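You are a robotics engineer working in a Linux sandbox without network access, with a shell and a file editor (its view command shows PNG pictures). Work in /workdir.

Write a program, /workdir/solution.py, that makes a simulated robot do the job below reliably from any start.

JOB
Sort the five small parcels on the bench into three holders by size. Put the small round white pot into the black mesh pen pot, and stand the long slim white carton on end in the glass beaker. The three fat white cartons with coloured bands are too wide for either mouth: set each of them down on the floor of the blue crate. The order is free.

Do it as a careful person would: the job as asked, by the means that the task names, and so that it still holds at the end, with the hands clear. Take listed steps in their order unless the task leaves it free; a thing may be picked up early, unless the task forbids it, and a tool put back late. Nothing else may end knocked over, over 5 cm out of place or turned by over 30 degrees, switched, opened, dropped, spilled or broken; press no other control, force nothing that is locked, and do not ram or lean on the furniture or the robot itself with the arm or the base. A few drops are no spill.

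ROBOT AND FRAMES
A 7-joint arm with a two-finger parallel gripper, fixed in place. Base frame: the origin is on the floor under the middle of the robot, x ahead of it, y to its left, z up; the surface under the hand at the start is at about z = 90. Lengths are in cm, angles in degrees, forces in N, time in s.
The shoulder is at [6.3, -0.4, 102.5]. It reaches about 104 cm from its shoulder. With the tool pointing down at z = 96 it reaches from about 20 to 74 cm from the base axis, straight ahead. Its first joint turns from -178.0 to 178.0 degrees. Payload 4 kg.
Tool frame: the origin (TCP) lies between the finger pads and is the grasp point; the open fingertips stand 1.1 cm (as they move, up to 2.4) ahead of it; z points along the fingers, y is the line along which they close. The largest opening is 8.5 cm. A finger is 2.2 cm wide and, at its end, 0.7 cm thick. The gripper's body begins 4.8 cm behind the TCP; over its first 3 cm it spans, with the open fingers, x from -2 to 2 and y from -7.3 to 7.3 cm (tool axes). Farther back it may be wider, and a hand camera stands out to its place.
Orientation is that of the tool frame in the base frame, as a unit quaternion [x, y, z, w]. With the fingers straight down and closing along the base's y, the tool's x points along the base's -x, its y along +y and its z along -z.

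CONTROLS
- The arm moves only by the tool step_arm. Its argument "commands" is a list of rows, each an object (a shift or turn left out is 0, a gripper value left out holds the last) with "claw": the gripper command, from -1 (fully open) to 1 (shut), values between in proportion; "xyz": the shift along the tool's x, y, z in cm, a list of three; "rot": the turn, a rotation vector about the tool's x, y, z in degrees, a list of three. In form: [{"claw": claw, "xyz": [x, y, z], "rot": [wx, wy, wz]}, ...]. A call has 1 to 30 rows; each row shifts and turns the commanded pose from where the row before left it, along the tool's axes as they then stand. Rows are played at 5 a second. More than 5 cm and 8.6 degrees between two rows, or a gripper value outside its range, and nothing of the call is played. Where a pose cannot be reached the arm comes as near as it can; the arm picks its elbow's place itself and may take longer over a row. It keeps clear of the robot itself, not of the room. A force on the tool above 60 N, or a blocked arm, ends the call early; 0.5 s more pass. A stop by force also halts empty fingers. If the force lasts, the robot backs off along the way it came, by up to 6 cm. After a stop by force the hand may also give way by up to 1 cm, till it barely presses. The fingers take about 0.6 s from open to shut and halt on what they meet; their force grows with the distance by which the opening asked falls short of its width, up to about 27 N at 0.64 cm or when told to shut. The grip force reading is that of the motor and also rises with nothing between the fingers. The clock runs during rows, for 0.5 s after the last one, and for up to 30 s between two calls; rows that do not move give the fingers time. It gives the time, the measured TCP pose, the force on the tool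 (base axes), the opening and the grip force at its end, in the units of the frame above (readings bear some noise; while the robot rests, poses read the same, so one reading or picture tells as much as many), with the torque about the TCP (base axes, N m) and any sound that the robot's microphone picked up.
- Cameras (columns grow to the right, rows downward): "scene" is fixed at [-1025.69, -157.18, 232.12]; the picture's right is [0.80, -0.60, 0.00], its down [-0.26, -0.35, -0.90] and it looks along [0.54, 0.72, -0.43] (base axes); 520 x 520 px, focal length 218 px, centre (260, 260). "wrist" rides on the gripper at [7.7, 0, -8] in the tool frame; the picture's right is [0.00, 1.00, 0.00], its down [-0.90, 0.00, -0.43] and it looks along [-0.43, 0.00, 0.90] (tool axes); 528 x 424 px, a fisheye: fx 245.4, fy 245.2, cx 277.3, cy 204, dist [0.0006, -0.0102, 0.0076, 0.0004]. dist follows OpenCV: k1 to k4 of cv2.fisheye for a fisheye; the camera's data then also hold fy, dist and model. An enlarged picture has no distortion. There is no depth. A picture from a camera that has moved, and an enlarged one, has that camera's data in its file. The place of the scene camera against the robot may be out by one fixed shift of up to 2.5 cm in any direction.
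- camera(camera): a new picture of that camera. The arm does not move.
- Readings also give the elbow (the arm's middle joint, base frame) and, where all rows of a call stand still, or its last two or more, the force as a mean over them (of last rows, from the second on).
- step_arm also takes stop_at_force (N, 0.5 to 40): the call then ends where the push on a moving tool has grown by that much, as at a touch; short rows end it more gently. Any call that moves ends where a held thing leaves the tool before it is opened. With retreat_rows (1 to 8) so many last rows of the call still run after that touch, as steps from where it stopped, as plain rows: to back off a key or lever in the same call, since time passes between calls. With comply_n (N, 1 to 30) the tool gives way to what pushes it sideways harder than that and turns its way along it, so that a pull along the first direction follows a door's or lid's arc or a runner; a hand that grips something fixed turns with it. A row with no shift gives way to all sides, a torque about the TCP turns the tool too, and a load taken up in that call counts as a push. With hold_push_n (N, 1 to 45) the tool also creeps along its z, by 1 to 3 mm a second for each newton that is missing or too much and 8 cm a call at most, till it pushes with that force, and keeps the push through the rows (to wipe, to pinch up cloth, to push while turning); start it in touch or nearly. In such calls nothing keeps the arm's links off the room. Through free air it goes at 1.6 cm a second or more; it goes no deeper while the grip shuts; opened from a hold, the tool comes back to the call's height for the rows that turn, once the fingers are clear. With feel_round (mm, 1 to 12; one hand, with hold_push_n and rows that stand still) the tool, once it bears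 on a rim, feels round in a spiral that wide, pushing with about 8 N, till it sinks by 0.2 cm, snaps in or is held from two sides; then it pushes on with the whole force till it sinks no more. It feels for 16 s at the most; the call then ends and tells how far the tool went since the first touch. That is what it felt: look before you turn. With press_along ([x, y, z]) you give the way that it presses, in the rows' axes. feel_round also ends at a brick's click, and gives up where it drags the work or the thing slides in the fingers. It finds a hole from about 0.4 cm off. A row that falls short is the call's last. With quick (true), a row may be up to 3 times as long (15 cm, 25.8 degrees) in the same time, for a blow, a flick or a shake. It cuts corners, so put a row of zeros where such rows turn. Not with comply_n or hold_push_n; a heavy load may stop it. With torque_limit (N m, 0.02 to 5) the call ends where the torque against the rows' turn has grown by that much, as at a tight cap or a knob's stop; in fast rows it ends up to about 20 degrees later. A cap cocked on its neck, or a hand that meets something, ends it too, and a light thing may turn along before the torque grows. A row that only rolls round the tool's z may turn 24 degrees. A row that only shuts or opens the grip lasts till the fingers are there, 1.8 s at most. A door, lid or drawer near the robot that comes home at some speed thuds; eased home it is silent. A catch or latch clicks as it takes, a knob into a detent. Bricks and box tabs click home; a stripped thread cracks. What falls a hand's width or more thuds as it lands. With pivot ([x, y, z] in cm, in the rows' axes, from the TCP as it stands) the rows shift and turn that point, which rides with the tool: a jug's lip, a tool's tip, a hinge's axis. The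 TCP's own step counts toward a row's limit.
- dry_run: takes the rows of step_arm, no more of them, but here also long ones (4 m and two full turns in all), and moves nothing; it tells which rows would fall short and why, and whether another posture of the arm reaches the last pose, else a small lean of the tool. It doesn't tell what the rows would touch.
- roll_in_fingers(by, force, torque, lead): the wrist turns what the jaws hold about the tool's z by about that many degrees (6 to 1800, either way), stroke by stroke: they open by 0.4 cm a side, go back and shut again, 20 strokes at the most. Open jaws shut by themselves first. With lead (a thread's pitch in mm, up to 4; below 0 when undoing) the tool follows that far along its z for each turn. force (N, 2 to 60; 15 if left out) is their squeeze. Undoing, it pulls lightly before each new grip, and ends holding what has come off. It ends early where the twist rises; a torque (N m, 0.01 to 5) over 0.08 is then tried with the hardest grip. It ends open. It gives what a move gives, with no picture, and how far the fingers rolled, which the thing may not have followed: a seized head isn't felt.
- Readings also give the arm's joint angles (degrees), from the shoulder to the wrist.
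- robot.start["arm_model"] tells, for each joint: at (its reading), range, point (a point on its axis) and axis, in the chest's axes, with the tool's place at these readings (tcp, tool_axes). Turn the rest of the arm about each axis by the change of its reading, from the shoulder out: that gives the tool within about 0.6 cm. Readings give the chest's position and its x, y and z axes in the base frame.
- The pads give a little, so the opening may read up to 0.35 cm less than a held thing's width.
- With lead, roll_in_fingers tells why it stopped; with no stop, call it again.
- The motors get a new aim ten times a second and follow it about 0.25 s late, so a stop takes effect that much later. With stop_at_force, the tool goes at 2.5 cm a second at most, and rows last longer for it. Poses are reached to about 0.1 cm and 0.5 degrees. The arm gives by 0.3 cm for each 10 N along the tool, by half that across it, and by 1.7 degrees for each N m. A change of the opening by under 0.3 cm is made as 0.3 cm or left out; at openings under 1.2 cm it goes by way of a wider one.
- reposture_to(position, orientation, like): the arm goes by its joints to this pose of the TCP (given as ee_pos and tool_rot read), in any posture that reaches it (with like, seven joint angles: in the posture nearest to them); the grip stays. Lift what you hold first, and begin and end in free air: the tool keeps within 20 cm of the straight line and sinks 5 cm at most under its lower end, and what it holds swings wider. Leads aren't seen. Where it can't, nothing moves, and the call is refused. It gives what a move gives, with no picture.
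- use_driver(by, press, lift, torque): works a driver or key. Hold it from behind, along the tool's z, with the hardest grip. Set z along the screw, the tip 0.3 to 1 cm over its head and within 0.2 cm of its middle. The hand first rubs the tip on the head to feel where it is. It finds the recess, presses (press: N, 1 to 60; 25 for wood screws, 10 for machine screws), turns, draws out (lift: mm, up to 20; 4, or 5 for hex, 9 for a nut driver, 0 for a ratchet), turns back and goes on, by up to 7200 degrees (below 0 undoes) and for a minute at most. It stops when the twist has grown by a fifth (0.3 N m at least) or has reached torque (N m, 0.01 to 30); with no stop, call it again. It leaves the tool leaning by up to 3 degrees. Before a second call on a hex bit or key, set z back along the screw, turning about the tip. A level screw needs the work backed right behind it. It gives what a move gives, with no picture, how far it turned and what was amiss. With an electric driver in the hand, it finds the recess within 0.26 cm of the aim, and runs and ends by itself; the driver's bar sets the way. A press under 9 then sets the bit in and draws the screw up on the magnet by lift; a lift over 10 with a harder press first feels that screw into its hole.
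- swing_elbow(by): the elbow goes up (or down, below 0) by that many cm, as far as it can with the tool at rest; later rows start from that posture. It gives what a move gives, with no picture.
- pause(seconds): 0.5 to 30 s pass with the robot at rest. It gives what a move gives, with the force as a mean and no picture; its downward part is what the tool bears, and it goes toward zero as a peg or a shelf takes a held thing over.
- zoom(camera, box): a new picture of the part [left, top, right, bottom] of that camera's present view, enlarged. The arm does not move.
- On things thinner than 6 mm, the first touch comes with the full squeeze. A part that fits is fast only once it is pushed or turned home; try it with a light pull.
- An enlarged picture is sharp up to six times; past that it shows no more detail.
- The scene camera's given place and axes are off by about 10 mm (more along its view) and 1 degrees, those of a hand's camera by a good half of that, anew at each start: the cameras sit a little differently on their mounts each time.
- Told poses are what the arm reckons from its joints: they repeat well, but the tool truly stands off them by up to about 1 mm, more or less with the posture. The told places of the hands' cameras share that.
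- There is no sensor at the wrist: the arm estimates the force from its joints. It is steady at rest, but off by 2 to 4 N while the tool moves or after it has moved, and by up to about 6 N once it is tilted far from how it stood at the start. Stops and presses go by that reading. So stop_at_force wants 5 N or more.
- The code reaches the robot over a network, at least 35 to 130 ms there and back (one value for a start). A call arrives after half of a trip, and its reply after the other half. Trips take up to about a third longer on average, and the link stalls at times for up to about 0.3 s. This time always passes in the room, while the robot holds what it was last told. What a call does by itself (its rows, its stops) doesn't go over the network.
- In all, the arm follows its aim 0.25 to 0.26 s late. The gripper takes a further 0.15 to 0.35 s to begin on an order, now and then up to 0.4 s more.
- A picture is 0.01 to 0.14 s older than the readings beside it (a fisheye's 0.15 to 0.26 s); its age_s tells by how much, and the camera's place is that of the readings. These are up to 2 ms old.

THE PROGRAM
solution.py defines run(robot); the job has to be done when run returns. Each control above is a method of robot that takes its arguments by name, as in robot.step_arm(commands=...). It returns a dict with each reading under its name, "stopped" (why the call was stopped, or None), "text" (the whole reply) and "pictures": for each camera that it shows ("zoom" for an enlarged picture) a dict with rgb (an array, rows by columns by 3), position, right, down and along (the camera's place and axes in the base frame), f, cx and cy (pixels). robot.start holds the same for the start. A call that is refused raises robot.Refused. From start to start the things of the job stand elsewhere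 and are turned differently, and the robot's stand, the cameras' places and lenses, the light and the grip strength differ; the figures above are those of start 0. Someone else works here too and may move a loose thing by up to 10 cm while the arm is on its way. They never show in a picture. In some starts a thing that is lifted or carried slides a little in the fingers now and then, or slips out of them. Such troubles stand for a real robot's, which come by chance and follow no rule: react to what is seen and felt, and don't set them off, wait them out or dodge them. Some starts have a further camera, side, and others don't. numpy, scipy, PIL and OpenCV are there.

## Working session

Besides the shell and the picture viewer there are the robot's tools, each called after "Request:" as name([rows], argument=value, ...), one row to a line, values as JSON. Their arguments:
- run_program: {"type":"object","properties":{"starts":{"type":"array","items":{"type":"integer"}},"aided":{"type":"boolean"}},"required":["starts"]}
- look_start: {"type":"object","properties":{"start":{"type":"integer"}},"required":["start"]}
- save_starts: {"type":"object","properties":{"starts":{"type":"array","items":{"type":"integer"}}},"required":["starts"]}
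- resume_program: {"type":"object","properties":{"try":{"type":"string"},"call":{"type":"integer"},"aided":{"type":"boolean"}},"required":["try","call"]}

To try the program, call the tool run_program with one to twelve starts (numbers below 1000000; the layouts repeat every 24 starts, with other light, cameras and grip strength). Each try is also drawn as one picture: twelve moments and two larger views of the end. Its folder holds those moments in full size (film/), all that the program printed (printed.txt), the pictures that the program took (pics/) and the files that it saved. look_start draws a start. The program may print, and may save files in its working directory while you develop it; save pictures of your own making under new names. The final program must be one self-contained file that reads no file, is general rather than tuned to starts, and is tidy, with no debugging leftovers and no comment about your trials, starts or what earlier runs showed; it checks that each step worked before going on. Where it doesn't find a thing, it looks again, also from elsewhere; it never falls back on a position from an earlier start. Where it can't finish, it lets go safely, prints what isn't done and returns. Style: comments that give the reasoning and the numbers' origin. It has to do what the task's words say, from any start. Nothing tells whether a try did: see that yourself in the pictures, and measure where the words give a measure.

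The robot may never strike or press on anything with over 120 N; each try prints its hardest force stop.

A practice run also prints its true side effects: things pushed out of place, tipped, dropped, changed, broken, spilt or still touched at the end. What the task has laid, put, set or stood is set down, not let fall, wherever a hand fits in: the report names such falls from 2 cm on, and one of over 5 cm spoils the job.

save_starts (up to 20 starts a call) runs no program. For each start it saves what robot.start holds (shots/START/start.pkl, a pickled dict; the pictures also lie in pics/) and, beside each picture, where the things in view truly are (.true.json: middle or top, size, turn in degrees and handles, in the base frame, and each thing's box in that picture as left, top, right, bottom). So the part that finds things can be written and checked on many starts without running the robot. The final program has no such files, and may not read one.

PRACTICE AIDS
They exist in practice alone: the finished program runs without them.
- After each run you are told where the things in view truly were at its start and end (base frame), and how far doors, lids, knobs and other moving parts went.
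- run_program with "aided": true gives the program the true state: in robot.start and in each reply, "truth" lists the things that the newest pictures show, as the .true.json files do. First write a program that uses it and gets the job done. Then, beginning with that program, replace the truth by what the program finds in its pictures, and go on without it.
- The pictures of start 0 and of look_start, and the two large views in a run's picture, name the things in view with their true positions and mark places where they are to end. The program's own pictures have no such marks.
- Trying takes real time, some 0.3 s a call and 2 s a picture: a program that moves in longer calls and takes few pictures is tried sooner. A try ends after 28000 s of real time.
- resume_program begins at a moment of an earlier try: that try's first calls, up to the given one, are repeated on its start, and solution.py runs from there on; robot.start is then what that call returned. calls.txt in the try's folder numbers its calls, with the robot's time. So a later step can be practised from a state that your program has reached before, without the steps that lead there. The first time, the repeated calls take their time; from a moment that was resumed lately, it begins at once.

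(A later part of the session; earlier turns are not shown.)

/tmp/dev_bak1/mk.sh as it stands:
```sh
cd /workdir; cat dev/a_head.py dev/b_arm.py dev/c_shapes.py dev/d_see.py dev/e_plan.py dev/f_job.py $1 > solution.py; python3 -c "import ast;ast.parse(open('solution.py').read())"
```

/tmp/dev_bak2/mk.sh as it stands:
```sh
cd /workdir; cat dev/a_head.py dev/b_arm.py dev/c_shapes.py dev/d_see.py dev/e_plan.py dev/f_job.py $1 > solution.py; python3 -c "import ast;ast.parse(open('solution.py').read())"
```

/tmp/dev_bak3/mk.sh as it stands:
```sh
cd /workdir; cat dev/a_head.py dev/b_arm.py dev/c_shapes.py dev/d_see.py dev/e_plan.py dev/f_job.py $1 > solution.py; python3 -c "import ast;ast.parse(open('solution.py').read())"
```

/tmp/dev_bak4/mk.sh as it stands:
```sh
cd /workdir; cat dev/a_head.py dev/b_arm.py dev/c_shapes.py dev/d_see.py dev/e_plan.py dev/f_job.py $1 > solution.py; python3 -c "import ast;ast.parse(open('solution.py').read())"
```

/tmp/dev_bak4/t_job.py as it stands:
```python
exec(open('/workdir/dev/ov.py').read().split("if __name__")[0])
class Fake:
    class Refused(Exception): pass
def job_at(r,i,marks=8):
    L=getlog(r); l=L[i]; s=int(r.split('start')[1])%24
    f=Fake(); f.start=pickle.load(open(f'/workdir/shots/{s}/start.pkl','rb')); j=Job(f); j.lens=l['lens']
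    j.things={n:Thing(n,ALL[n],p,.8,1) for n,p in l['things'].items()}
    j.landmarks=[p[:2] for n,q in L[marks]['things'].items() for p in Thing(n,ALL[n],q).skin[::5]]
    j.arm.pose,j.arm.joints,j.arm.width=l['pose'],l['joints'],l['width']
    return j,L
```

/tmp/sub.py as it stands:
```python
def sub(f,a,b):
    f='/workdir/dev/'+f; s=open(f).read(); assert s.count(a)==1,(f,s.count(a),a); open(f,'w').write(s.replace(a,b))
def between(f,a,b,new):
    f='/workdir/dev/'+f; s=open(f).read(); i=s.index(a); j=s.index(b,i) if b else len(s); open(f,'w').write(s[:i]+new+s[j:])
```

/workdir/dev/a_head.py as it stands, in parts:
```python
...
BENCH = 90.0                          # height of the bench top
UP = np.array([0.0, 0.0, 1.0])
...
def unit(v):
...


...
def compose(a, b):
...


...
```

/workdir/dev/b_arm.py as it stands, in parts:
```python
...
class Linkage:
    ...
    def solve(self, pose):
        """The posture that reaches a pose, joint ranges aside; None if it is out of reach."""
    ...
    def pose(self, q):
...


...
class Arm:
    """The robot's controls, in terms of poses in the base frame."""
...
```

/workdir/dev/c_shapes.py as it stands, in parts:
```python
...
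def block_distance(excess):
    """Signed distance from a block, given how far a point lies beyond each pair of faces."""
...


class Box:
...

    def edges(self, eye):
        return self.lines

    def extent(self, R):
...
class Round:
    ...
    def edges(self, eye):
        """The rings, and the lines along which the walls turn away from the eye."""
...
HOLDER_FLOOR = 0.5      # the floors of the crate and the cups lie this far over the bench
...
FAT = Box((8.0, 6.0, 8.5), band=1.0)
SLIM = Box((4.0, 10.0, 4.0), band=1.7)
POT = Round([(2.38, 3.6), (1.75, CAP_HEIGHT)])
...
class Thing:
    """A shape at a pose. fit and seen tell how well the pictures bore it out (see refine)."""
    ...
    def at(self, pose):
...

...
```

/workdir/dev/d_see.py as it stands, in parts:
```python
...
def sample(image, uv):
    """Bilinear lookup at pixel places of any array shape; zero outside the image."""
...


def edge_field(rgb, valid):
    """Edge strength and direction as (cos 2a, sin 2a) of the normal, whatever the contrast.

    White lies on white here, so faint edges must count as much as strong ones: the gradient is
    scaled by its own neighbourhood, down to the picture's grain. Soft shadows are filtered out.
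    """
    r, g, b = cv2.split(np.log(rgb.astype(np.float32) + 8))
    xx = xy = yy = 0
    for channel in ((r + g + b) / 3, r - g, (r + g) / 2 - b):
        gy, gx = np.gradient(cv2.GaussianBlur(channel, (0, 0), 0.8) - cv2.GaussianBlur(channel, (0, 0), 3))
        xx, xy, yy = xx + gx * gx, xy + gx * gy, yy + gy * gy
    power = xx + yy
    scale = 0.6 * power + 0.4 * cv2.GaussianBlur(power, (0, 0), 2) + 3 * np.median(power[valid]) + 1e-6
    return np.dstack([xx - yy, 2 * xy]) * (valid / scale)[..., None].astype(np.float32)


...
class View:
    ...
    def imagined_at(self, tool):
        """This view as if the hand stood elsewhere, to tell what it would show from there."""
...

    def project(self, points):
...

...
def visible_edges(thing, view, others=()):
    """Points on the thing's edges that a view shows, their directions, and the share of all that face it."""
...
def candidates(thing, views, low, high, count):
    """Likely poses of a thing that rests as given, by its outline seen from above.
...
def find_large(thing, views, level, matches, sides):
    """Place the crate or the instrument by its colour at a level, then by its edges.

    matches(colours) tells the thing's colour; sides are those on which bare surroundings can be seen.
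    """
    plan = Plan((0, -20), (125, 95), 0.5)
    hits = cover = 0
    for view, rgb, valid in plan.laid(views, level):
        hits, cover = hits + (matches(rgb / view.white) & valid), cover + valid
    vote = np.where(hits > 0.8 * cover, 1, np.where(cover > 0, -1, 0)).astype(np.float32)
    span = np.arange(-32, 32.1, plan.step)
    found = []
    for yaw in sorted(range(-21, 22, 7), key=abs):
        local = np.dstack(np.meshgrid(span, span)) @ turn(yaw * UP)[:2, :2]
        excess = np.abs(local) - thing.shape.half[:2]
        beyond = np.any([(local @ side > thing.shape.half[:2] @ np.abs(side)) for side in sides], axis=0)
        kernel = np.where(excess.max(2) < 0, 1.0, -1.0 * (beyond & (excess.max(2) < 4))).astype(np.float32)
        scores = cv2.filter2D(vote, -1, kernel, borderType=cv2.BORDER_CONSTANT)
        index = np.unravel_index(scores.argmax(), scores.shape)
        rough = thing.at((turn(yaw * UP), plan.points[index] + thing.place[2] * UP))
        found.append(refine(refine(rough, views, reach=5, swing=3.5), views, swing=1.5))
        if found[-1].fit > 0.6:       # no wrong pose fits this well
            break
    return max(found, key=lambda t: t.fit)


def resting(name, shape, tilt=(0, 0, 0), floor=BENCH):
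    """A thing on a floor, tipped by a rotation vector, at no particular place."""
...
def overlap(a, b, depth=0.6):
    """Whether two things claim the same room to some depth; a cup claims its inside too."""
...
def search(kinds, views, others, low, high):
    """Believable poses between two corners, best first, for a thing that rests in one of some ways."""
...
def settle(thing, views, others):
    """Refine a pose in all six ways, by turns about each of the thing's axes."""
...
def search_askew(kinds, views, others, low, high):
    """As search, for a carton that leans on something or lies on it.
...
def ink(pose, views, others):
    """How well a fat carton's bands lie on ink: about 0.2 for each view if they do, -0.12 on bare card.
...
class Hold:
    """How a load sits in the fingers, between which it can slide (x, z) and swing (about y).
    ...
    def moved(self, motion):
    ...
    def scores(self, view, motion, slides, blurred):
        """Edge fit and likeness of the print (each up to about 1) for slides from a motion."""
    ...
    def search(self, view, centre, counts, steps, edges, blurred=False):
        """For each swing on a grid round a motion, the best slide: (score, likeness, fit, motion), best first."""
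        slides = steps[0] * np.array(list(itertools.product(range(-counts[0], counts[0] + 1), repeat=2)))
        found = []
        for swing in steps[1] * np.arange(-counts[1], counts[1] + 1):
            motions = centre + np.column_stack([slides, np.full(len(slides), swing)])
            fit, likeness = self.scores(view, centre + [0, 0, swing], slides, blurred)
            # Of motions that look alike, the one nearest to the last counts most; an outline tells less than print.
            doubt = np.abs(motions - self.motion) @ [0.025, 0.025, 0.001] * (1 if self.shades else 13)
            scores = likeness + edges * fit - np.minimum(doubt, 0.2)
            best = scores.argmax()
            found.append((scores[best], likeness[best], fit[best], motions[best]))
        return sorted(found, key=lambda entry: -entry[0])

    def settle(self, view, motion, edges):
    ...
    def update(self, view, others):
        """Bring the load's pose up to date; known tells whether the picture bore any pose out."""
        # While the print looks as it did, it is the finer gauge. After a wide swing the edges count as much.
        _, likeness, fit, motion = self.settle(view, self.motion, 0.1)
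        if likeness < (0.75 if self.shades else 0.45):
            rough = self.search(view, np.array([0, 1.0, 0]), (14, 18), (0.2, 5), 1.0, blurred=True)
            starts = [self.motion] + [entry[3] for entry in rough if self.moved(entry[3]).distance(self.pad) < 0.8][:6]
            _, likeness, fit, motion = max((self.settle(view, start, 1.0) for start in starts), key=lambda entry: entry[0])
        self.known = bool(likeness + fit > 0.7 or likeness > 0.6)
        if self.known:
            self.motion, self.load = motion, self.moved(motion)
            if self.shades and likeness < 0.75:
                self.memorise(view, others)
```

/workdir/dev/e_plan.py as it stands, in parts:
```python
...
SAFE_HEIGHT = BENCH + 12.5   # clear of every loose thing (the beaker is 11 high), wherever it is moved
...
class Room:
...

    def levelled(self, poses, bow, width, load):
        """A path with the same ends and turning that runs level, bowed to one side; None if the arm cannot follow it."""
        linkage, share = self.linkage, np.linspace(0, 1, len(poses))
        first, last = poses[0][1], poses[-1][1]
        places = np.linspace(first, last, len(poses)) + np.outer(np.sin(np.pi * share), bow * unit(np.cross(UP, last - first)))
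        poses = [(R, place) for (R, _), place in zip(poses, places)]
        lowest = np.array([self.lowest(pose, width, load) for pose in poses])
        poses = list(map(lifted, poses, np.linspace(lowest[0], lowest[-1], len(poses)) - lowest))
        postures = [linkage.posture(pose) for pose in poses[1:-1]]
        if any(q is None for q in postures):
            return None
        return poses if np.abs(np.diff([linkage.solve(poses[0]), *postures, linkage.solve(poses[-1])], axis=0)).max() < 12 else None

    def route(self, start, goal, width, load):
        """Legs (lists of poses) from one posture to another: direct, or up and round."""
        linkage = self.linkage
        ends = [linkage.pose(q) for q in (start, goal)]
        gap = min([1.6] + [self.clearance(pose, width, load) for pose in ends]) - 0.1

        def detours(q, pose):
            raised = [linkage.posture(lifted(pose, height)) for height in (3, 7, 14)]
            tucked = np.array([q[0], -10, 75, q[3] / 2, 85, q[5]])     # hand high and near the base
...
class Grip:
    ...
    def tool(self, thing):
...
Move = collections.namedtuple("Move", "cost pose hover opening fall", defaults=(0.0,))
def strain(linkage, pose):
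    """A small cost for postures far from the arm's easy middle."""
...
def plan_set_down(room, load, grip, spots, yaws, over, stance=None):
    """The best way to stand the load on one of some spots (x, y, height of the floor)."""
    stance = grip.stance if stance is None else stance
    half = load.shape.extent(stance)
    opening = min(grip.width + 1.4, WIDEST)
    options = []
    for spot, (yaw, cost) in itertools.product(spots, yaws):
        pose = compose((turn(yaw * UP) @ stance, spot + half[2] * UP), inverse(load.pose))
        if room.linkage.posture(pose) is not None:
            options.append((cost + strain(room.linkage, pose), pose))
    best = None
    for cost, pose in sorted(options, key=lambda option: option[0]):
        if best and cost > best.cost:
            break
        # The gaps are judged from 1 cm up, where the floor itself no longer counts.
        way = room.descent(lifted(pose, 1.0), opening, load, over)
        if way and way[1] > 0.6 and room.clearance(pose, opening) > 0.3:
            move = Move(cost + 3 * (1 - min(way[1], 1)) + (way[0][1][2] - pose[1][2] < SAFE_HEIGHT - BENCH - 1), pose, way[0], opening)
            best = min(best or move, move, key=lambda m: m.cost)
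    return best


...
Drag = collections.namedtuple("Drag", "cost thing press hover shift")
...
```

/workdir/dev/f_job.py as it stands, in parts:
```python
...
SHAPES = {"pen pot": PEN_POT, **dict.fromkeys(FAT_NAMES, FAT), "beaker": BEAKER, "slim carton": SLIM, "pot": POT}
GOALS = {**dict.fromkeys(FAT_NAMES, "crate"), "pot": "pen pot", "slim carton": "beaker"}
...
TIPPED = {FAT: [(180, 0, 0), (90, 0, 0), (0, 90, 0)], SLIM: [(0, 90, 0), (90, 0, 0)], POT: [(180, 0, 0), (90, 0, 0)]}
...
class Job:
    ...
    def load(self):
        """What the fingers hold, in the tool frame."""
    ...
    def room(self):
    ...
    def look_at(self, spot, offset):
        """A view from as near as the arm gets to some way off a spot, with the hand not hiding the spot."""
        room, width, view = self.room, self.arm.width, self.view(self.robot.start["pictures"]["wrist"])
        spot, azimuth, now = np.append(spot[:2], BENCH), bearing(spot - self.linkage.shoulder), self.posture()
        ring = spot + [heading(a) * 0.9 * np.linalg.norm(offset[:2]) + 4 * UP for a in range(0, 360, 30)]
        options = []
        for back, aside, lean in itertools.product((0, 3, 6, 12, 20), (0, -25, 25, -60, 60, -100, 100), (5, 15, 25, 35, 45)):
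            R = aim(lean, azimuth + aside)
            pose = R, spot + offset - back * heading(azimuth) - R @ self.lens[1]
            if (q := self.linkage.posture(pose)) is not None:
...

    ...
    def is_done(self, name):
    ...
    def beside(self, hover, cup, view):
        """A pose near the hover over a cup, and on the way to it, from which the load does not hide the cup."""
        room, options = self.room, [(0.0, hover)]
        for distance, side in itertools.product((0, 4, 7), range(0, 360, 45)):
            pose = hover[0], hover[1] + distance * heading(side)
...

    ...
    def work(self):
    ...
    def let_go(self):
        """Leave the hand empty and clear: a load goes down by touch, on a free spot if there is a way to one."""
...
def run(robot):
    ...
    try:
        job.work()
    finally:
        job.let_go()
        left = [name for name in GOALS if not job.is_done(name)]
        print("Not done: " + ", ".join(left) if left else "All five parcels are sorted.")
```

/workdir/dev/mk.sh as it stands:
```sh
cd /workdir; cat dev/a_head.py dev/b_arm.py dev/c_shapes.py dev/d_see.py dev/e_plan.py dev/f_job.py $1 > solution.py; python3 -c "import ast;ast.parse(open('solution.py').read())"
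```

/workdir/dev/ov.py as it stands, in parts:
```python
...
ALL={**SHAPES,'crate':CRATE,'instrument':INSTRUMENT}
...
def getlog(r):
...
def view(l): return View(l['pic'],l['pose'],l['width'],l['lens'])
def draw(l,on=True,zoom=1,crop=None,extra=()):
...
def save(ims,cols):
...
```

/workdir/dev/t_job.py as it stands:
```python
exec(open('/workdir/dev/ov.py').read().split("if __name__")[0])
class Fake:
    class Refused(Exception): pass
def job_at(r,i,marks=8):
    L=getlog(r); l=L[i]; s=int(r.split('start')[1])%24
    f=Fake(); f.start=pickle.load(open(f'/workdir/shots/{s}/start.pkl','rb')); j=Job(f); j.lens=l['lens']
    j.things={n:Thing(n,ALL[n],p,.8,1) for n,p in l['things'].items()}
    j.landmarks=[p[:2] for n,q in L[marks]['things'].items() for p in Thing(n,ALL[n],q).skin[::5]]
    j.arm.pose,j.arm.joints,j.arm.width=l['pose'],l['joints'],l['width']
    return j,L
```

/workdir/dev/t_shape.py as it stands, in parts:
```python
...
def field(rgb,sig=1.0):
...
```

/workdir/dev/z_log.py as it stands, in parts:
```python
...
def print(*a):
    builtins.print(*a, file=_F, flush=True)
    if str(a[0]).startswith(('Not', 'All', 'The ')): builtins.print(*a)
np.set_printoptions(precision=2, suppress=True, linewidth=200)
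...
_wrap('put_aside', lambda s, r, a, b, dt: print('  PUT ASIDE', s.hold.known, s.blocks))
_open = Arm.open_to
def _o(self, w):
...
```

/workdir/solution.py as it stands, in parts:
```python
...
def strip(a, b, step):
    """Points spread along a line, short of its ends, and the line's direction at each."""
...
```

View /tmp/o.png

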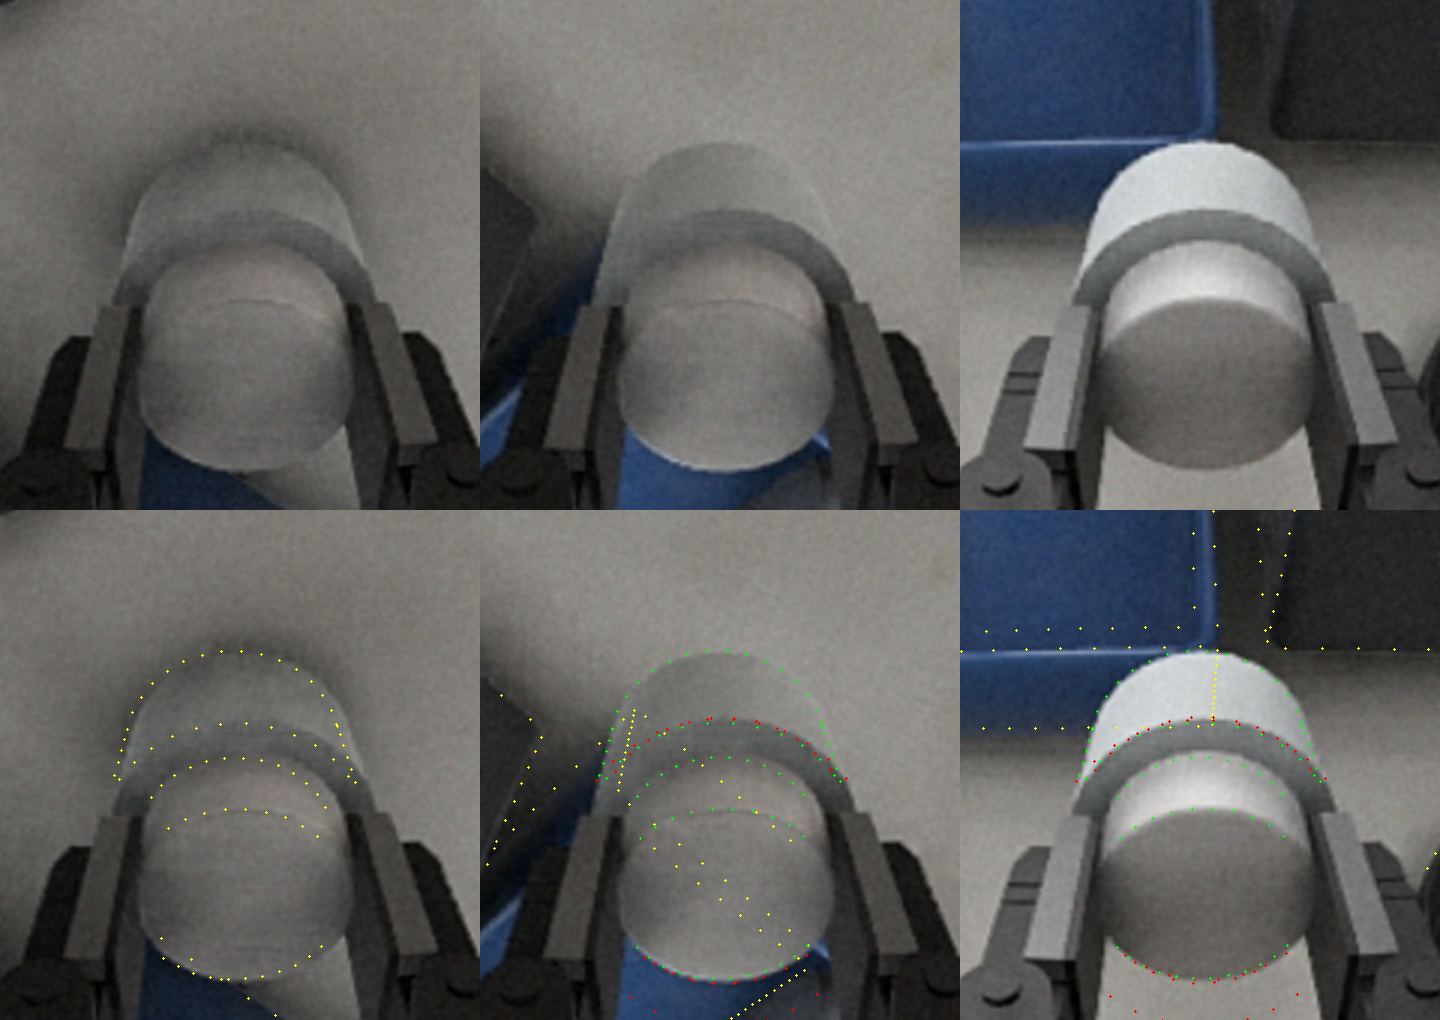

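```bash
cd /workdir && export OMP_NUM_THREADS=1 OPENBLAS_NUM_THREADS=1 && cat > dev/t_hold3.py <<'E'
# replay Hold on all logged carries
exec(open('/workdir/dev/ov.py').read().split("if __name__")[0])
import time
TN = {'lens tissue box': FAT, 'sealing ring box': FAT, 'syringe filter box': FAT, 'tube cap box': SLIM, 'weighing pot': POT}
want={'pot':POT,'slim':SLIM,'fat':FAT}[sys.argv[1]]
if len(sys.argv)>2: exec(open(sys.argv[2]).read())
E=[]
for d in sorted(glob.glob('/workdir/runs/0*_start*')):
    r=d.split('/')[-1]
    if r<'013' or not os.path.exists(d+'/log.pkl'): continue
    log=getlog(r); h=None
    for i,l in enumerate(log):
        if not l['load'] or ALL[l['load'][0]] is not want or not l['truth']: h=None; continue
        oth=[Thing(n,ALL[n],p) for n,p in l['things'].items()]
        if h is None: h=Hold(Thing(l['load'][0],want,l['load'][2]),view(log[i-1]),oth)
        v=view(l); h.update(v,oth); c=h.load.at(compose(l['pose'],h.load.pose))
        tr=min((x for k,x in l['truth'].items() if TN.get(k) is want),key=lambda x:np.linalg.norm(c.place-x['centre']))
        e=c.place-tr['centre']; f=h.scores(v,h.motion,np.zeros((1,2)),False)
        E.append([np.hypot(*e[:2]),abs(e[2]),abs(np.degrees(np.arccos(c.pose[0][2,2].clip(-1,1)))-tr['tilt']),f[0][0]])
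        c0=compose(l['pose'],h.first.pose)[1]-tr['centre']
        if np.linalg.norm(e)>.6 or not h.known or np.linalg.norm(c0)>.6: print(r,i,'known',h.known,'motion',h.motion,'err',e,'tilt err %.0f fit %.2f'%tuple(E[-1][2:]),'moved',c0,flush=True)
a=np.array(E); print(len(a),'mean',a.mean(0),'max',a.max(0)[:3],'fit pct',np.percentile(a[:,3],[0,2,10,50]))
E
time python3 dev/t_hold3.py pot
```

```text
020_start79 70 known True motion [  1.63  -1.66 -45.75] err [ 0.07 -0.11  2.21] tilt err 46 fit 0.64 moved [-0.08  0.03 -0.05]
020_start79 71 known True motion [  1.63  -1.63 -46.5 ] err [ 0.04 -1.52  1.64] tilt err 45 fit 0.65 moved [ 0.05 -0.04 -0.07]
020_start79 72 known True motion [  1.6   -1.57 -46.5 ] err [ 0.01 -1.57  1.43] tilt err 49 fit 0.64 moved [ 0.01 -0.11 -0.2 ]
020_start79 73 known True motion [  1.6   -1.57 -46.5 ] err [-0.03 -1.56  1.48] tilt err 49 fit 0.62 moved [-0.03 -0.08 -0.14]
020_start79 74 known True motion [  1.6   -1.57 -46.5 ] err [ 0.01 -1.6   1.47] tilt err 50 fit 0.59 moved [ 0.   -0.13 -0.17]
020_start79 75 known True motion [  1.6   -1.57 -46.5 ] err [-0.01  1.55  1.45] tilt err 50 fit 0.65 moved [-0.    0.09 -0.18]
020_start79 76 known True motion [  1.6   -1.48 -45.75] err [0.07 1.68 1.19] tilt err 59 fit 0.52 moved [ 0.06  0.29 -0.37]
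020_start79 77 known True motion [  1.6   -1.48 -45.75] err [0.02 1.6  1.22] tilt err 59 fit 0.52 moved [ 0.02  0.23 -0.35]
156 mean [0.16 0.18 3.98 0.76] max [ 1.68  2.21 59.1 ] fit pct [0.48 0.51 0.59 0.77]
real	0m5.321s
user	0m3.469s
sys	0m1.695s
```

```bash
cd /workdir && export OMP_NUM_THREADS=1 OPENBLAS_NUM_THREADS=1 && (python3 dev/t_hold3.py slim > /tmp/h_slim0 & python3 dev/t_hold3.py fat > /tmp/h_fat0; wait); cut -c1-170 /tmp/h_slim0 | tail -25; echo; cut -c1-170 /tmp/h_fat0 | tail -25
cat > /tmp/cnt.py <<'E'
exec(open('/workdir/dev/ov.py').read().split("if __name__")[0])
out=[]
for d in sorted(glob.glob('/workdir/runs/0*_start*')):
    r=d.split('/')[-1]
    if r<'013' or not os.path.exists(d+'/log.pkl'): continue
    log=getlog(r); p=False
    for i,l in enumerate(log):
        now=bool(l['load']) and l['load'][0]=='pot'
        if now and not p:
            v=view(l); t=Thing('p',POT,compose(l['pose'],l['load'][2])); pts,al,w=visible_edges(t,v)
            out.append((len(pts),round(w.sum(),2)))
        p=now
print(sorted(set(out)))
E
python3 /tmp/cnt.py | sed 's/np.float64//g'
```

```text
015_start10 52 known True motion [ 0.12  0.33 10.5 ] err [ 0.01 -0.11  0.37] tilt err 5 fit 0.39 moved [-0.02 -0.04  1.4 ]
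015_start10 53 known True motion [-0.06  0.69 12.  ] err [-0.35  0.05 -0.  ] tilt err 5 fit 0.24 moved [-1.48  0.25  0.67]
015_start10 54 known True motion [-0.06  0.72 13.5 ] err [-0.26  0.05 -0.  ] tilt err 3 fit 0.27 moved [-1.51  0.27  0.69]
015_start10 55 known True motion [-0.03  0.69 13.5 ] err [-0.32  0.06 -0.02] tilt err 3 fit 0.37 moved [-1.54  0.27  0.7 ]
015_start10 56 known True motion [ 0.    0.69 15.  ] err [-0.17 -0.03 -0.01] tilt err 2 fit 0.26 moved [-1.52  0.2   0.7 ]
015_start13 153 known True motion [ -0.43   1.2  -60.75] err [ 0.12 -0.01 -0.27] tilt err 0 fit 0.47 moved [1.78 0.01 4.24]
015_start14 38 known True motion [-0.09 -0.12 -2.25] err [-0.47  0.08 -0.46] tilt err 7 fit 0.68 moved [-0.17  0.02 -0.47]
015_start14 39 known True motion [-0.09 -0.12 -2.25] err [-0.53  0.12 -0.4 ] tilt err 7 fit 0.67 moved [-0.23  0.07 -0.41]
017_start36 134 known True motion [-0.06 -0.06 -3.  ] err [-0.6   0.12  0.03] tilt err 7 fit 0.59 moved [-0.32  0.07  0.02]
017_start36 135 known True motion [-0.06 -0.06 -3.  ] err [-0.6   0.03  0.  ] tilt err 6 fit 0.91 moved [-0.31  0.03  0.01]
017_start61 43 known True motion [  0.4    0.66 -10.  ] err [ 0.01 -0.11  0.19] tilt err 0 fit 0.65 moved [ 0.01 -0.8   1.01]
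144 mean [0.16 0.11 3.15 0.61] max [ 0.62  0.46 90.  ] fit pct [0.12 0.17 0.3  0.64]

015_start13 60 known True motion [ 1.16  0.98 31.25] err [ 0.08  0.36 -0.02] tilt err 3 fit 0.74 moved [ 0.13 -2.01  0.45]
015_start13 61 known True motion [ 1.16  0.98 31.25] err [ 0.08  0.36 -0.12] tilt err 3 fit 0.73 moved [ 0.13 -2.01  0.35]
015_start13 62 known True motion [ 1.16  0.98 31.25] err [ 0.07  0.36 -0.02] tilt err 3 fit 0.73 moved [ 0.12 -2.01  0.45]
015_start13 63 known True motion [ 1.16  0.98 31.25] err [ 0.08  0.36 -0.02] tilt err 3 fit 0.74 moved [ 0.13 -2.01  0.45]
015_start13 64 known True motion [ 1.16  0.98 31.25] err [ 0.08  0.36 -0.02] tilt err 3 fit 0.74 moved [ 0.13 -2.01  0.45]
015_start13 65 known True motion [ 1.16  0.98 31.25] err [ 0.07  0.36 -0.02] tilt err 3 fit 0.74 moved [ 0.12 -2.01  0.45]
015_start13 66 known True motion [ 1.16  0.98 31.25] err [ 0.07  0.36 -0.02] tilt err 3 fit 0.74 moved [ 0.12 -2.01  0.45]
015_start13 67 known True motion [ 1.16  0.98 31.25] err [ 0.08  0.36 -0.02] tilt err 3 fit 0.73 moved [ 0.13 -2.01  0.45]
015_start13 68 known True motion [ 1.16  0.98 31.25] err [ 0.07  0.36 -0.02] tilt err 3 fit 0.74 moved [ 0.12 -2.01  0.45]
015_start13 69 known True motion [ 1.16  0.98 31.25] err [ 0.08  0.36 -0.02] tilt err 3 fit 0.75 moved [ 0.13 -2.01  0.45]
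015_start13 70 known True motion [ 1.16  0.98 31.25] err [ 0.08  0.36 -0.02] tilt err 3 fit 0.73 moved [ 0.13 -2.01  0.45]
015_start13 71 known True motion [ 1.16  0.98 31.25] err [ 0.43  0.17 -0.1 ] tilt err 5 fit 0.47 moved [-1.62 -1.01  0.35]
015_start13 92 known False motion [0. 0. 0.] err [-0.81  5.95 17.02] tilt err 17 fit 0.16 moved [-0.81  5.95 17.02]
015_start13 93 known False motion [0. 0. 0.] err [ 17.22 -21.13  10.74] tilt err 90 fit 0.02 moved [ 17.22 -21.13  10.74]
015_start13 141 known True motion [ 0.37  0.74 23.5 ] err [-0.04 -0.02  0.38] tilt err 5 fit 0.37 moved [-0.27 -0.01  1.8 ]
015_start13 142 known True motion [ 0.4   0.77 24.25] err [-0.24 -0.04  0.03] tilt err 4 fit 0.48 moved [-1.66 -0.05  0.54]
016_start18 77 known True motion [0.04 2.35 0.5 ] err [-0.01  0.03 -0.07] tilt err 0 fit 0.73 moved [-0.06  0.02  2.28]
016_start18 78 known True motion [-0.05  2.44 -0.25] err [-0.11  0.07 -0.18] tilt err 0 fit 0.53 moved [-0.03  0.08  2.26]
016_start37 12 known True motion [ 0.1   0.62 -1.  ] err [-0.07  0.01  0.1 ] tilt err 0 fit 0.98 moved [-0.15  0.01  0.72]
017_start36 71 known True motion [ 1.77 -0.43 45.  ] err [ 0.03 -1.35  3.26] tilt err 45 fit 0.74 moved [0.03 0.14 0.05]
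017_start36 73 known True motion [-0.14  0.43 -5.5 ] err [ 0.07  0.31 -0.03] tilt err 4 fit 0.52 moved [0.06 0.36 0.53]
017_start36 74 known True motion [-0.11  0.61 -4.75] err [-0.01  0.22 -0.11] tilt err 3 fit 0.55 moved [-0.    0.5   0.51]
017_start36 79 known True motion [ 2.08 -1.95 -7.75] err [-0.04  0.17  2.68] tilt err 8 fit 0.42 moved [-0.05  0.05  0.05]
017_start46 37 known True motion [-0.5   2.6   0.25] err [-0.07  0.15  0.09] tilt err 1 fit 0.73 moved [-0.12  0.17  2.73]
470 mean [0.45 0.32 5.17 0.63] max [ 27.25  17.02 179.96] fit pct [-0.11  0.05  0.39  0.66]
[(39, (0.54)), (40, (0.56)), (41, (0.57)), (42, (0.58)), (44, (0.6)), (44, (0.61)), (46, (0.63)), (46, (0.64)), (47, (0.65)), (48, (0.61)), (48, (0.62)), (49, (0.61)), (54, (0.65)), (54, (0.72)), (55, (0.73)), (56, (0.64)), (57, (0.66)), (59, (0.67)), (67, (0.68)), (68, (0.69)), (68, (0.82)), (70, (0.65)), (71, (0.65)), (71, (0.66)), (72, (0.67)), (72, (0.68)), (73, (0.65)), (73, (0.67)), (73, (0.68)), (74, (0.67)), (74, (0.68)), (74, (0.69)), (75, (0.7)), (81, (0.69)), (81, (0.76)), (84, (0.78)), (85, (0.79)), (87, (0.81))]
```

```bash
cd /workdir && export OMP_NUM_THREADS=1 OPENBLAS_NUM_THREADS=1 && cat > /tmp/e2.py <<'E'
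exec(open('/tmp/sub.py').read())
sub('d_see.py','''        found = []
        for swing in steps[1] * np.arange(-counts[1], counts[1] + 1):
            motions = centre + np.column_stack([slides, np.full(len(slides), swing)])
            fit, likeness = self.scores(view, centre + [0, 0, swing], slides, blurred)
''','''        found, up = [], view.tool[0][2]
        for swing in steps[1] * np.arange(-counts[1], counts[1] + 1):
            motion = centre + [0, 0, swing]
            motions = motion + np.pad(slides, ((0, 0), (0, 1)))
            fit, likeness = self.scores(view, motion, slides, blurred)
''')
sub('d_see.py','''            scores = likeness + edges * fit - np.minimum(doubt, 0.2)
''','''            # It is the load's weight that moves it, so it hardly ever ends higher than it was.
            rise = (self.moved(motion).place - self.load.place) @ up + slides @ up[[0, 2]]
            scores = likeness + edges * fit - np.minimum(doubt, 0.2) - 0.4 * np.maximum(rise - 0.5, 0)
''')
sub('d_see.py','if likeness < (0.75 if self.shades else 0.45):','if likeness < (0.75 if self.shades else 0.4):')
E
python3 /tmp/e2.py; (python3 dev/t_hold3.py slim > /tmp/h_slim1; python3 dev/t_hold3.py pot > /tmp/h_pot1) & python3 dev/t_hold3.py fat > /tmp/h_fat1; wait; cat /tmp/h_pot1; diff /tmp/h_slim0 /tmp/h_slim1 | cut -c1-170;  diff /tmp/h_fat0 /tmp/h_fat1 | cut -c1-170
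```

```text
156 mean [0.1  0.1  1.47 0.76] max [0.45 0.31 7.  ] fit pct [0.45 0.5  0.59 0.77]
62,65c62,66
< 017_start36 71 known True motion [ 1.77 -0.43 45.  ] err [ 0.03 -1.35  3.26] tilt err 45 fit 0.74 moved [0.03 0.14 0.05]
< 017_start36 73 known True motion [-0.14  0.43 -5.5 ] err [ 0.07  0.31 -0.03] tilt err 4 fit 0.52 moved [0.06 0.36 0.53]
< 017_start36 74 known True motion [-0.11  0.61 -4.75] err [-0.01  0.22 -0.11] tilt err 3 fit 0.55 moved [-0.    0.5   0.51]
< 017_start36 79 known True motion [ 2.08 -1.95 -7.75] err [-0.04  0.17  2.68] tilt err 8 fit 0.42 moved [-0.05  0.05  0.05]
---
> 017_start36 71 known True motion [-0.3  -0.14 -8.  ] err [ 0.03  0.67 -0.29] tilt err 8 fit 0.54 moved [0.03 0.14 0.05]
> 017_start36 72 known True motion [-0.24 -0.14 -8.75] err [-0.67 -0.06  0.21] tilt err 8 fit 0.50 moved [-0.09 -0.06  0.08]
> 017_start36 73 known True motion [-0.6  1.  -5. ] err [ 0.07  0.22 -0.74] tilt err 3 fit 0.64 moved [0.06 0.36 0.53]
> 017_start36 74 known True motion [-0.6  1.  -5. ] err [-0.01  0.24 -0.75] tilt err 4 fit 0.51 moved [-0.    0.5   0.51]
> 017_start36 79 known True motion [-0.27 -0.17 -8.  ] err [-0.05  0.58 -0.25] tilt err 8 fit 0.56 moved [-0.05  0.05  0.05]
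67c68
< 470 mean [0.45 0.32 5.17 0.63] max [ 27.25  17.02 179.96] fit pct [-0.11  0.05  0.39  0.66]
---
> 470 mean [0.45 0.32 5.1  0.63] max [ 27.25  17.02 179.96] fit pct [-0.11  0.05  0.39  0.66]
```

```bash
cd /workdir && sh dev/mk.sh && cat > dev/lint.py <<'E'
import ast,re,collections
src=open('/workdir/solution.py').read(); tree=ast.parse(src)
words=collections.Counter(re.findall(r'[A-Za-z_]\w*',src))
for n in ast.walk(tree):
    if isinstance(n,(ast.FunctionDef,ast.ClassDef)) and words[n.name]<2 and not n.name.startswith('__'): print('unused def',n.name)
    if isinstance(n,(ast.Import,ast.ImportFrom)):
        for a in n.names:
            if words[a.asname or a.name]<2: print('unused import',a.name)
    if isinstance(n,ast.FunctionDef):
        st={x.id for x in ast.walk(n) if isinstance(x,ast.Name) and isinstance(x.ctx,ast.Store)}|{a.arg for a in n.args.args}
        ld={x.id for x in ast.walk(n) if isinstance(x,ast.Name) and isinstance(x.ctx,ast.Load)}
        for v in st-ld-{'_','self'}: print('unused local',n.name,v)
for n in tree.body:
    if isinstance(n,ast.Assign):
        for t in n.targets:
            if isinstance(t,ast.Name) and words[t.id]<2: print('unused const',t.id)
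at={x.attr for x in ast.walk(tree) if isinstance(x,ast.Attribute) and isinstance(x.ctx,ast.Store)}-{x.attr for x in ast.walk(tree) if isinstance(x,ast.Attribute) and isinstance(x.ctx,ast.Load)}
print('unread attrs',at)
L=src.split('\n'); print(len(L),'lines; >120:',sum(len(l)>120 for l in L))
for i,l in enumerate(L):
    if len(l)>120: print(i+1,len(l),l.strip())
E
python3 dev/lint.py
```

```text
unused local edges eye
unread attrs set()
1833 lines; >120: 20
356 121 bars += [((1.2 * s, -1.6, -6), (1.2 * s, 1.6, -6), 0.9)]                                            # palm's face
571 121 return np.einsum("opc,pc->o", sample(view.edges, view.project(points + offsets[:, None])), normal * weights[:, None])
657 123 return sum(cv2.filter2D(field[..., c], -1, kernel[..., c], borderType=cv2.BORDER_CONSTANT) for c in (0, 1)).clip(0)
755 123 likely = (c for c in candidates(kind, views, low, high, 60) if not any(overlap(c, other, 1.3) for other in others))
805 132 points = points[(points[:, :2] > low[:2]).all(1) & (points[:, :2] < high[:2]).all(1) & (np.abs(points[:, 2] - BENCH - 11) < 10)]
814 128 for c in candidates(kind, [view.imagined_at(compose(level, view.tool)) for view in views], (-12, -12), (12, 12), 3):
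938 123 _, likeness, fit, motion = max((self.settle(view, start, 1.0) for start in starts), key=lambda entry: entry[0])
1032 121 """A path with the same ends and turning that runs level, bowed to one side; None if the arm cannot follow it."""
1035 127 places = np.linspace(first, last, len(poses)) + np.outer(np.sin(np.pi * share), bow * unit(np.cross(UP, last - first)))
1042 132 return poses if np.abs(np.diff([linkage.solve(poses[0]), *postures, linkage.solve(poses[-1])], axis=0)).max() < 12 else None
1077 121 for (a, cost_a, out), (b, cost_b, into) in sorted(itertools.product(outs, ins), key=lambda p: p[0][1] + p[1][1]):
1199 135 move = Move(cost + 3 * (1 - min(way[1], 1)) + (way[0][1][2] - pose[1][2] < SAFE_HEIGHT - BENCH - 1), pose, way[0], opening)
1311 126 ways.append(Drag(cost + lean / 30 + 1 / least + strain(room.linkage, press), thing, press, ends[0][0], shift))
1462 125 for back, aside, lean in itertools.product((0, 3, 6, 12, 20), (0, -25, 25, -60, 60, -100, 100), (5, 15, 25, 35, 45)):
1509 126 """The pose between two corners that suits a thing best, or None. Once the work has begun, parcels may lie any way."""
1516 121 found += search_askew([resting(name, shape), resting(name, shape, (90, 0, 0))], views, others, low, high)[:1]
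1598 121 stand = resting(name, SHAPES[name], (90, 0, 0) if name == "slim carton" else (0, 0, 0), BENCH + HOLDER_FLOOR)
1625 122 gaps = np.min([block_distance(np.abs((grid - t.place) @ t.pose[0]) - t.shape.half) for t in self.others(name)], 0)
1743 124 detour = distance + np.linalg.norm(pose[1] - self.arm.pose[1]) - np.linalg.norm(hover[1] - self.arm.pose[1])
1778 125 if name in self.things and placed.shape is FAT and ink(self.things[name].pose, views, self.others(name)) < -0.06:
```

```bash
cd /workdir && export OMP_NUM_THREADS=1 OPENBLAS_NUM_THREADS=1 && cat > /tmp/e3.py <<'E'
exec(open('/tmp/sub.py').read())
sub('c_shapes.py','''0.9)]                                            # palm's face''','''0.9)]     # palm's face''')
sub('c_shapes.py','''    def edges(self, eye):
        return self.lines''','''    def edges(self, eye):
        """Points on its edges and their directions; a box has the same ones for every eye."""
        return self.lines''')
sub('d_see.py','''    return np.einsum("opc,pc->o", sample(view.edges, view.project(points + offsets[:, None])), normal * weights[:, None])''',
'''    field = sample(view.edges, view.project(points + offsets[:, None]))
    return np.einsum("opc,pc->o", field, normal * weights[:, None])''')
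sub('d_see.py','''        return sum(cv2.filter2D(field[..., c], -1, kernel[..., c], borderType=cv2.BORDER_CONSTANT) for c in (0, 1)).clip(0)''',
'''        return (correlate(field[..., 0], kernel[..., 0]) + correlate(field[..., 1], kernel[..., 1])).clip(0)''')
sub('d_see.py','''cv2.filter2D(vote, -1, kernel, borderType=cv2.BORDER_CONSTANT)''','''correlate(vote, kernel)''')
sub('d_see.py','''def edge_field(rgb, valid):''','''def correlate(image, kernel):
    return cv2.filter2D(image, -1, kernel, borderType=cv2.BORDER_CONSTANT)


def edge_field(rgb, valid):''')
sub('d_see.py','''        likely = (c for c in candidates(kind, views, low, high, 60) if not any(overlap(c, other, 1.3) for other in others))
''','''        likely = (c for c in candidates(kind, views, low, high, 60)
                  if not any(overlap(c, other, 1.3) for other in others))
''')
sub('d_see.py','''    points = points[(points[:, :2] > low[:2]).all(1) & (points[:, :2] < high[:2]).all(1) & (np.abs(points[:, 2] - BENCH - 11) < 10)]
''','''    # The highest print is that of a carton lying on another, or on a cup: 21 over the bench at most.
    points = points[((points > [*low[:2], BENCH + 1]) & (points < [*high[:2], BENCH + 21])).all(1)]
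''')
sub('d_see.py','''            for c in candidates(kind, [view.imagined_at(compose(level, view.tool)) for view in views], (-12, -12), (12, 12), 3):
''','''            turned = [view.imagined_at(compose(level, view.tool)) for view in views]
            for c in candidates(kind, turned, (-12, -12), (12, 12), 3):
''')
sub('d_see.py','''            _, likeness, fit, motion = max((self.settle(view, start, 1.0) for start in starts), key=lambda entry: entry[0])
''','''            settled = [self.settle(view, start, 1.0) for start in starts]
            _, likeness, fit, motion = max(settled, key=lambda entry: entry[0])
''')
between('e_plan.py','    def levelled(self','    def route(self','''    def levelled(self, poses, bow, width, load):
        """A path with the same ends and turning that runs level, bowed to one side; None if it is out of reach."""
        first, last, count = poses[0][1], poses[-1][1], len(poses)
        aside = np.outer(np.sin(np.linspace(0, np.pi, count)), bow * unit(np.cross(UP, last - first)))
        poses = [(R, place) for (R, _), place in zip(poses, np.linspace(first, last, count) + aside)]
        lowest = np.array([self.lowest(pose, width, load) for pose in poses])
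        poses = list(map(lifted, poses, np.linspace(lowest[0], lowest[-1], count) - lowest))
        postures = [self.linkage.solve(poses[0]), *map(self.linkage.posture, poses[1:-1]), self.linkage.solve(poses[-1])]
        # A jump from one posture to the next means that a joint would have to swing round.
        smooth = all(q is not None for q in postures) and np.abs(np.diff(postures, axis=0)).max() < 12
        return poses if smooth else None

''')
sub('e_plan.py','''        for (a, cost_a, out), (b, cost_b, into) in sorted(itertools.product(outs, ins), key=lambda p: p[0][1] + p[1][1]):
''','''        pairs = sorted(itertools.product(outs, ins), key=lambda pair: pair[0][1] + pair[1][1])
        for (a, cost_a, out), (b, cost_b, into) in pairs:
''')
sub('e_plan.py','''            move = Move(cost + 3 * (1 - min(way[1], 1)) + (way[0][1][2] - pose[1][2] < SAFE_HEIGHT - BENCH - 1), pose, way[0], opening)
''','''            starts_low = way[0][1][2] - pose[1][2] < SAFE_HEIGHT - BENCH - 1
            move = Move(cost + 3 * (1 - min(way[1], 1)) + starts_low, pose, way[0], opening)
''')
sub('e_plan.py','''                ways.append(Drag(cost + lean / 30 + 1 / least + strain(room.linkage, press), thing, press, ends[0][0], shift))
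''','''                effort = lean / 30 + 1 / least + strain(room.linkage, press)
                ways.append(Drag(cost + effort, thing, press, ends[0][0], shift))
''')
sub('f_job.py','''        room, width, view = self.room, self.arm.width, self.view(self.robot.start["pictures"]["wrist"])
''','''        room, width = self.room, self.arm.width
        view = self.view(self.robot.start["pictures"]["wrist"])      # any picture will do to tell what the hand hides
''')
sub('f_job.py','''        options = []
        for back, aside, lean in itertools.product((0, 3, 6, 12, 20), (0, -25, 25, -60, 60, -100, 100), (5, 15, 25, 35, 45)):
''','''        options, sides = [], (0, -25, 25, -60, 60, -100, 100)
        for back, aside, lean in itertools.product((0, 3, 6, 12, 20), sides, range(5, 46, 10)):
''')
sub('f_job.py','''        """The pose between two corners that suits a thing best, or None. Once the work has begun, parcels may lie any way."""
        shape, others = SHAPES[name], self.others(name)
        kinds = [resting(name, shape, tilt) for tilt in [(0, 0, 0)] + (TIPPED.get(shape, []) if self.landmarks else [])]
''','''        """The pose between two corners that suits a thing best, or None."""
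        shape, others = SHAPES[name], self.others(name)
        # Once the work has begun, a parcel may have fallen and may lie any way.
        kinds = [resting(name, shape, tilt) for tilt in [(0, 0, 0)] + (TIPPED.get(shape, []) if self.landmarks else [])]
''')
sub('f_job.py','''            found += search_askew([resting(name, shape), resting(name, shape, (90, 0, 0))], views, others, low, high)[:1]
''','''            printed_side_up = [resting(name, shape), resting(name, shape, (90, 0, 0))]
            found += search_askew(printed_side_up, views, others, low, high)[:1]
''')
sub('f_job.py','''            stand = resting(name, SHAPES[name], (90, 0, 0) if name == "slim carton" else (0, 0, 0), BENCH + HOLDER_FLOOR)
''','''            tilt = (90, 0, 0) if SHAPES[name] is SLIM else (0, 0, 0)
            stand = resting(name, SHAPES[name], tilt, BENCH + HOLDER_FLOOR)
''')
sub('f_job.py','''        gaps = np.min([block_distance(np.abs((grid - t.place) @ t.pose[0]) - t.shape.half) for t in self.others(name)], 0)
''','''        gaps = np.min([block_distance(np.abs((grid - other.place) @ other.pose[0]) - other.shape.half)
                       for other in self.others(name)], axis=0)
''')
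sub('f_job.py','''        room, options = self.room, [(0.0, hover)]
''','''        room, here, options = self.room, self.arm.pose[1], [(0.0, hover)]
''')
sub('f_job.py','np.linalg.norm(pose[1] - self.arm.pose[1]) - np.linalg.norm(hover[1] - self.arm.pose[1])','np.linalg.norm(pose[1] - here) - np.linalg.norm(hover[1] - here)')
sub('f_job.py','''            if name in self.things and placed.shape is FAT and ink(self.things[name].pose, views, self.others(name)) < -0.06:
                self.missing[name] = self.things.pop(name).place
''','''            seen = self.things.get(name)
            if seen and seen.shape is FAT and ink(seen.pose, views, self.others(name)) < -0.06:
                self.missing[name] = self.things.pop(name).place      # its bands show another side up
''')
sub('f_job.py','''    try:
        job.work()
    finally:
        job.let_go()
        left = [name for name in GOALS if not job.is_done(name)]
        print("Not done: " + ", ".join(left) if left else "All five parcels are sorted.")''','''    try:
        job.work()
    except Exception as error:      # whatever went wrong, the hand must still let go safely
        print(f"Stopped by {error!r}.")
    job.let_go()
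    left = [name for name in GOALS if not job.is_done(name)]
    print("Not done: " + ", ".join(left) if left else "All five parcels are sorted.")''')
sub('z_log.py',"startswith(('Not', 'All', 'The '))","startswith(('Not', 'All', 'The ', 'Stopped'))")
sub('z_log.py',"_open = Arm.open_to","""_work = Job.work
def _w(self):
    try: _work(self)
    except Exception:
        import traceback; builtins.print(traceback.format_exc()); raise
Job.work = _w
_open = Arm.open_to""")
E
python3 /tmp/e3.py; sh dev/mk.sh; python3 dev/lint.py; (python3 dev/t_seek.py 0 > /tmp/s0 2>&1 & python3 dev/t_seek.py 1 > /tmp/s1 2>&1; wait); cat /tmp/s0 /tmp/s1 | sed 's/np.float64//g; s/array//g' | cut -c1-150
```

```text
unused local edges eye
unread attrs set()
1852 lines; >120: 1
1048 121 postures = [self.linkage.solve(poses[0]), *map(self.linkage.posture, poses[1:-1]), self.linkage.solve(poses[-1])]
015_start10 58 6 pot absent (([32.44, 55.49, 92.38]), (0.43), (2.1)) 5s
015_start13 18 3 slim carton absent (([28.11, 15.08, 92.  ]), (0.5), (1.6)) 3s
016_start18 12 3 pot absent (([28.02, 24.11, 92.38]), (0.4), (1.8)) 2s
018_start48 74 6 pot absent (([ 18.2 , -11.51,  92.38]), (0.43), (2.0)) 5s
018_start54 51 3 slim carton absent (([75.9 ,  7.96, 92.  ]), (0.72), (1.6)) 3s
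019_start76 95 6 pot absent (([ 18.33, -11.43,  92.38]), (0.37), (2.0)) 5s
69 6
015_start11 51 3 pot (([54.3,  1.6, 92.6]), 0) (([33.41, -6.04, 92.38]), (0.74), (1.0)) 2s
017_start43 48 6 pot absent (([ 18.27, -11.47,  92.38]), (0.36), (2.0)) 5s
017_start46 18 3 slim carton absent (([37.12, 40.6 , 92.5 ]), (0.54), (0.9)) 3s
018_start49 12 3 pot absent (([27.85, 21.24, 92.38]), (0.49), (1.4)) 2s
019_start75 19 3 pot absent (([49.07,  9.6 , 92.62]), (0.62), (1.9)) 2s
70 5
```

```bash
cd /workdir && export OMP_NUM_THREADS=1 OPENBLAS_NUM_THREADS=1 && cat > /tmp/f1.py <<'E'
exec(open('/workdir/dev/t_job.py').read())
ims=[]
for r,g,name,k in (('015_start11',[51,52,53],'pot',0),('018_start54',[51,52,53],'slim carton',0)):
    j,L=job_at(r,8); j.things={k:Thing(k,ALL[k],p,.8,1) for k,p in L[g[-1]+1]['things'].items()}; V=[view(L[i]) for i in g]
    spot=np.mean([v.eye for v in V],0)*[1,1,0]+[2,0,90]
    print(r,spot,list(j.things))
    f=search([resting(name,SHAPES[name],t) for t in [(0,0,0)]+TIPPED[SHAPES[name]]],V,j.others(name),spot-22,spot+22)
    for t in f: print(t.place,round(t.fit,2),round(t.seen,1))
    ims+=[draw(L[i],False,extra=[(f[0],(255,0,0))]) for i in g]
save(ims,3)
E
python3 /tmp/f1.py
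```

```text
015_start11 [54.11  7.39 90.  ] ['instrument', 'crate', 'pen pot', 'beaker', 'slim carton', 'third fat carton', 'second fat carton', 'first fat carton', 'pot']
[33.41 -6.04 92.38] 0.74 1.0
[54.36  1.64 92.62] 0.65 3.0
[33.49 -7.69 92.38] 0.61 1.0
[33.27 19.21 92.38] 0.5 0.9
018_start54 [76.08 -3.78 90.  ] ['instrument', 'crate', 'pen pot', 'beaker', 'second fat carton', 'first fat carton', 'third fat carton', 'slim carton']
[75.9   7.96 92.  ] 0.72 1.6
[75.9   7.96 92.  ] 0.67 1.6
```

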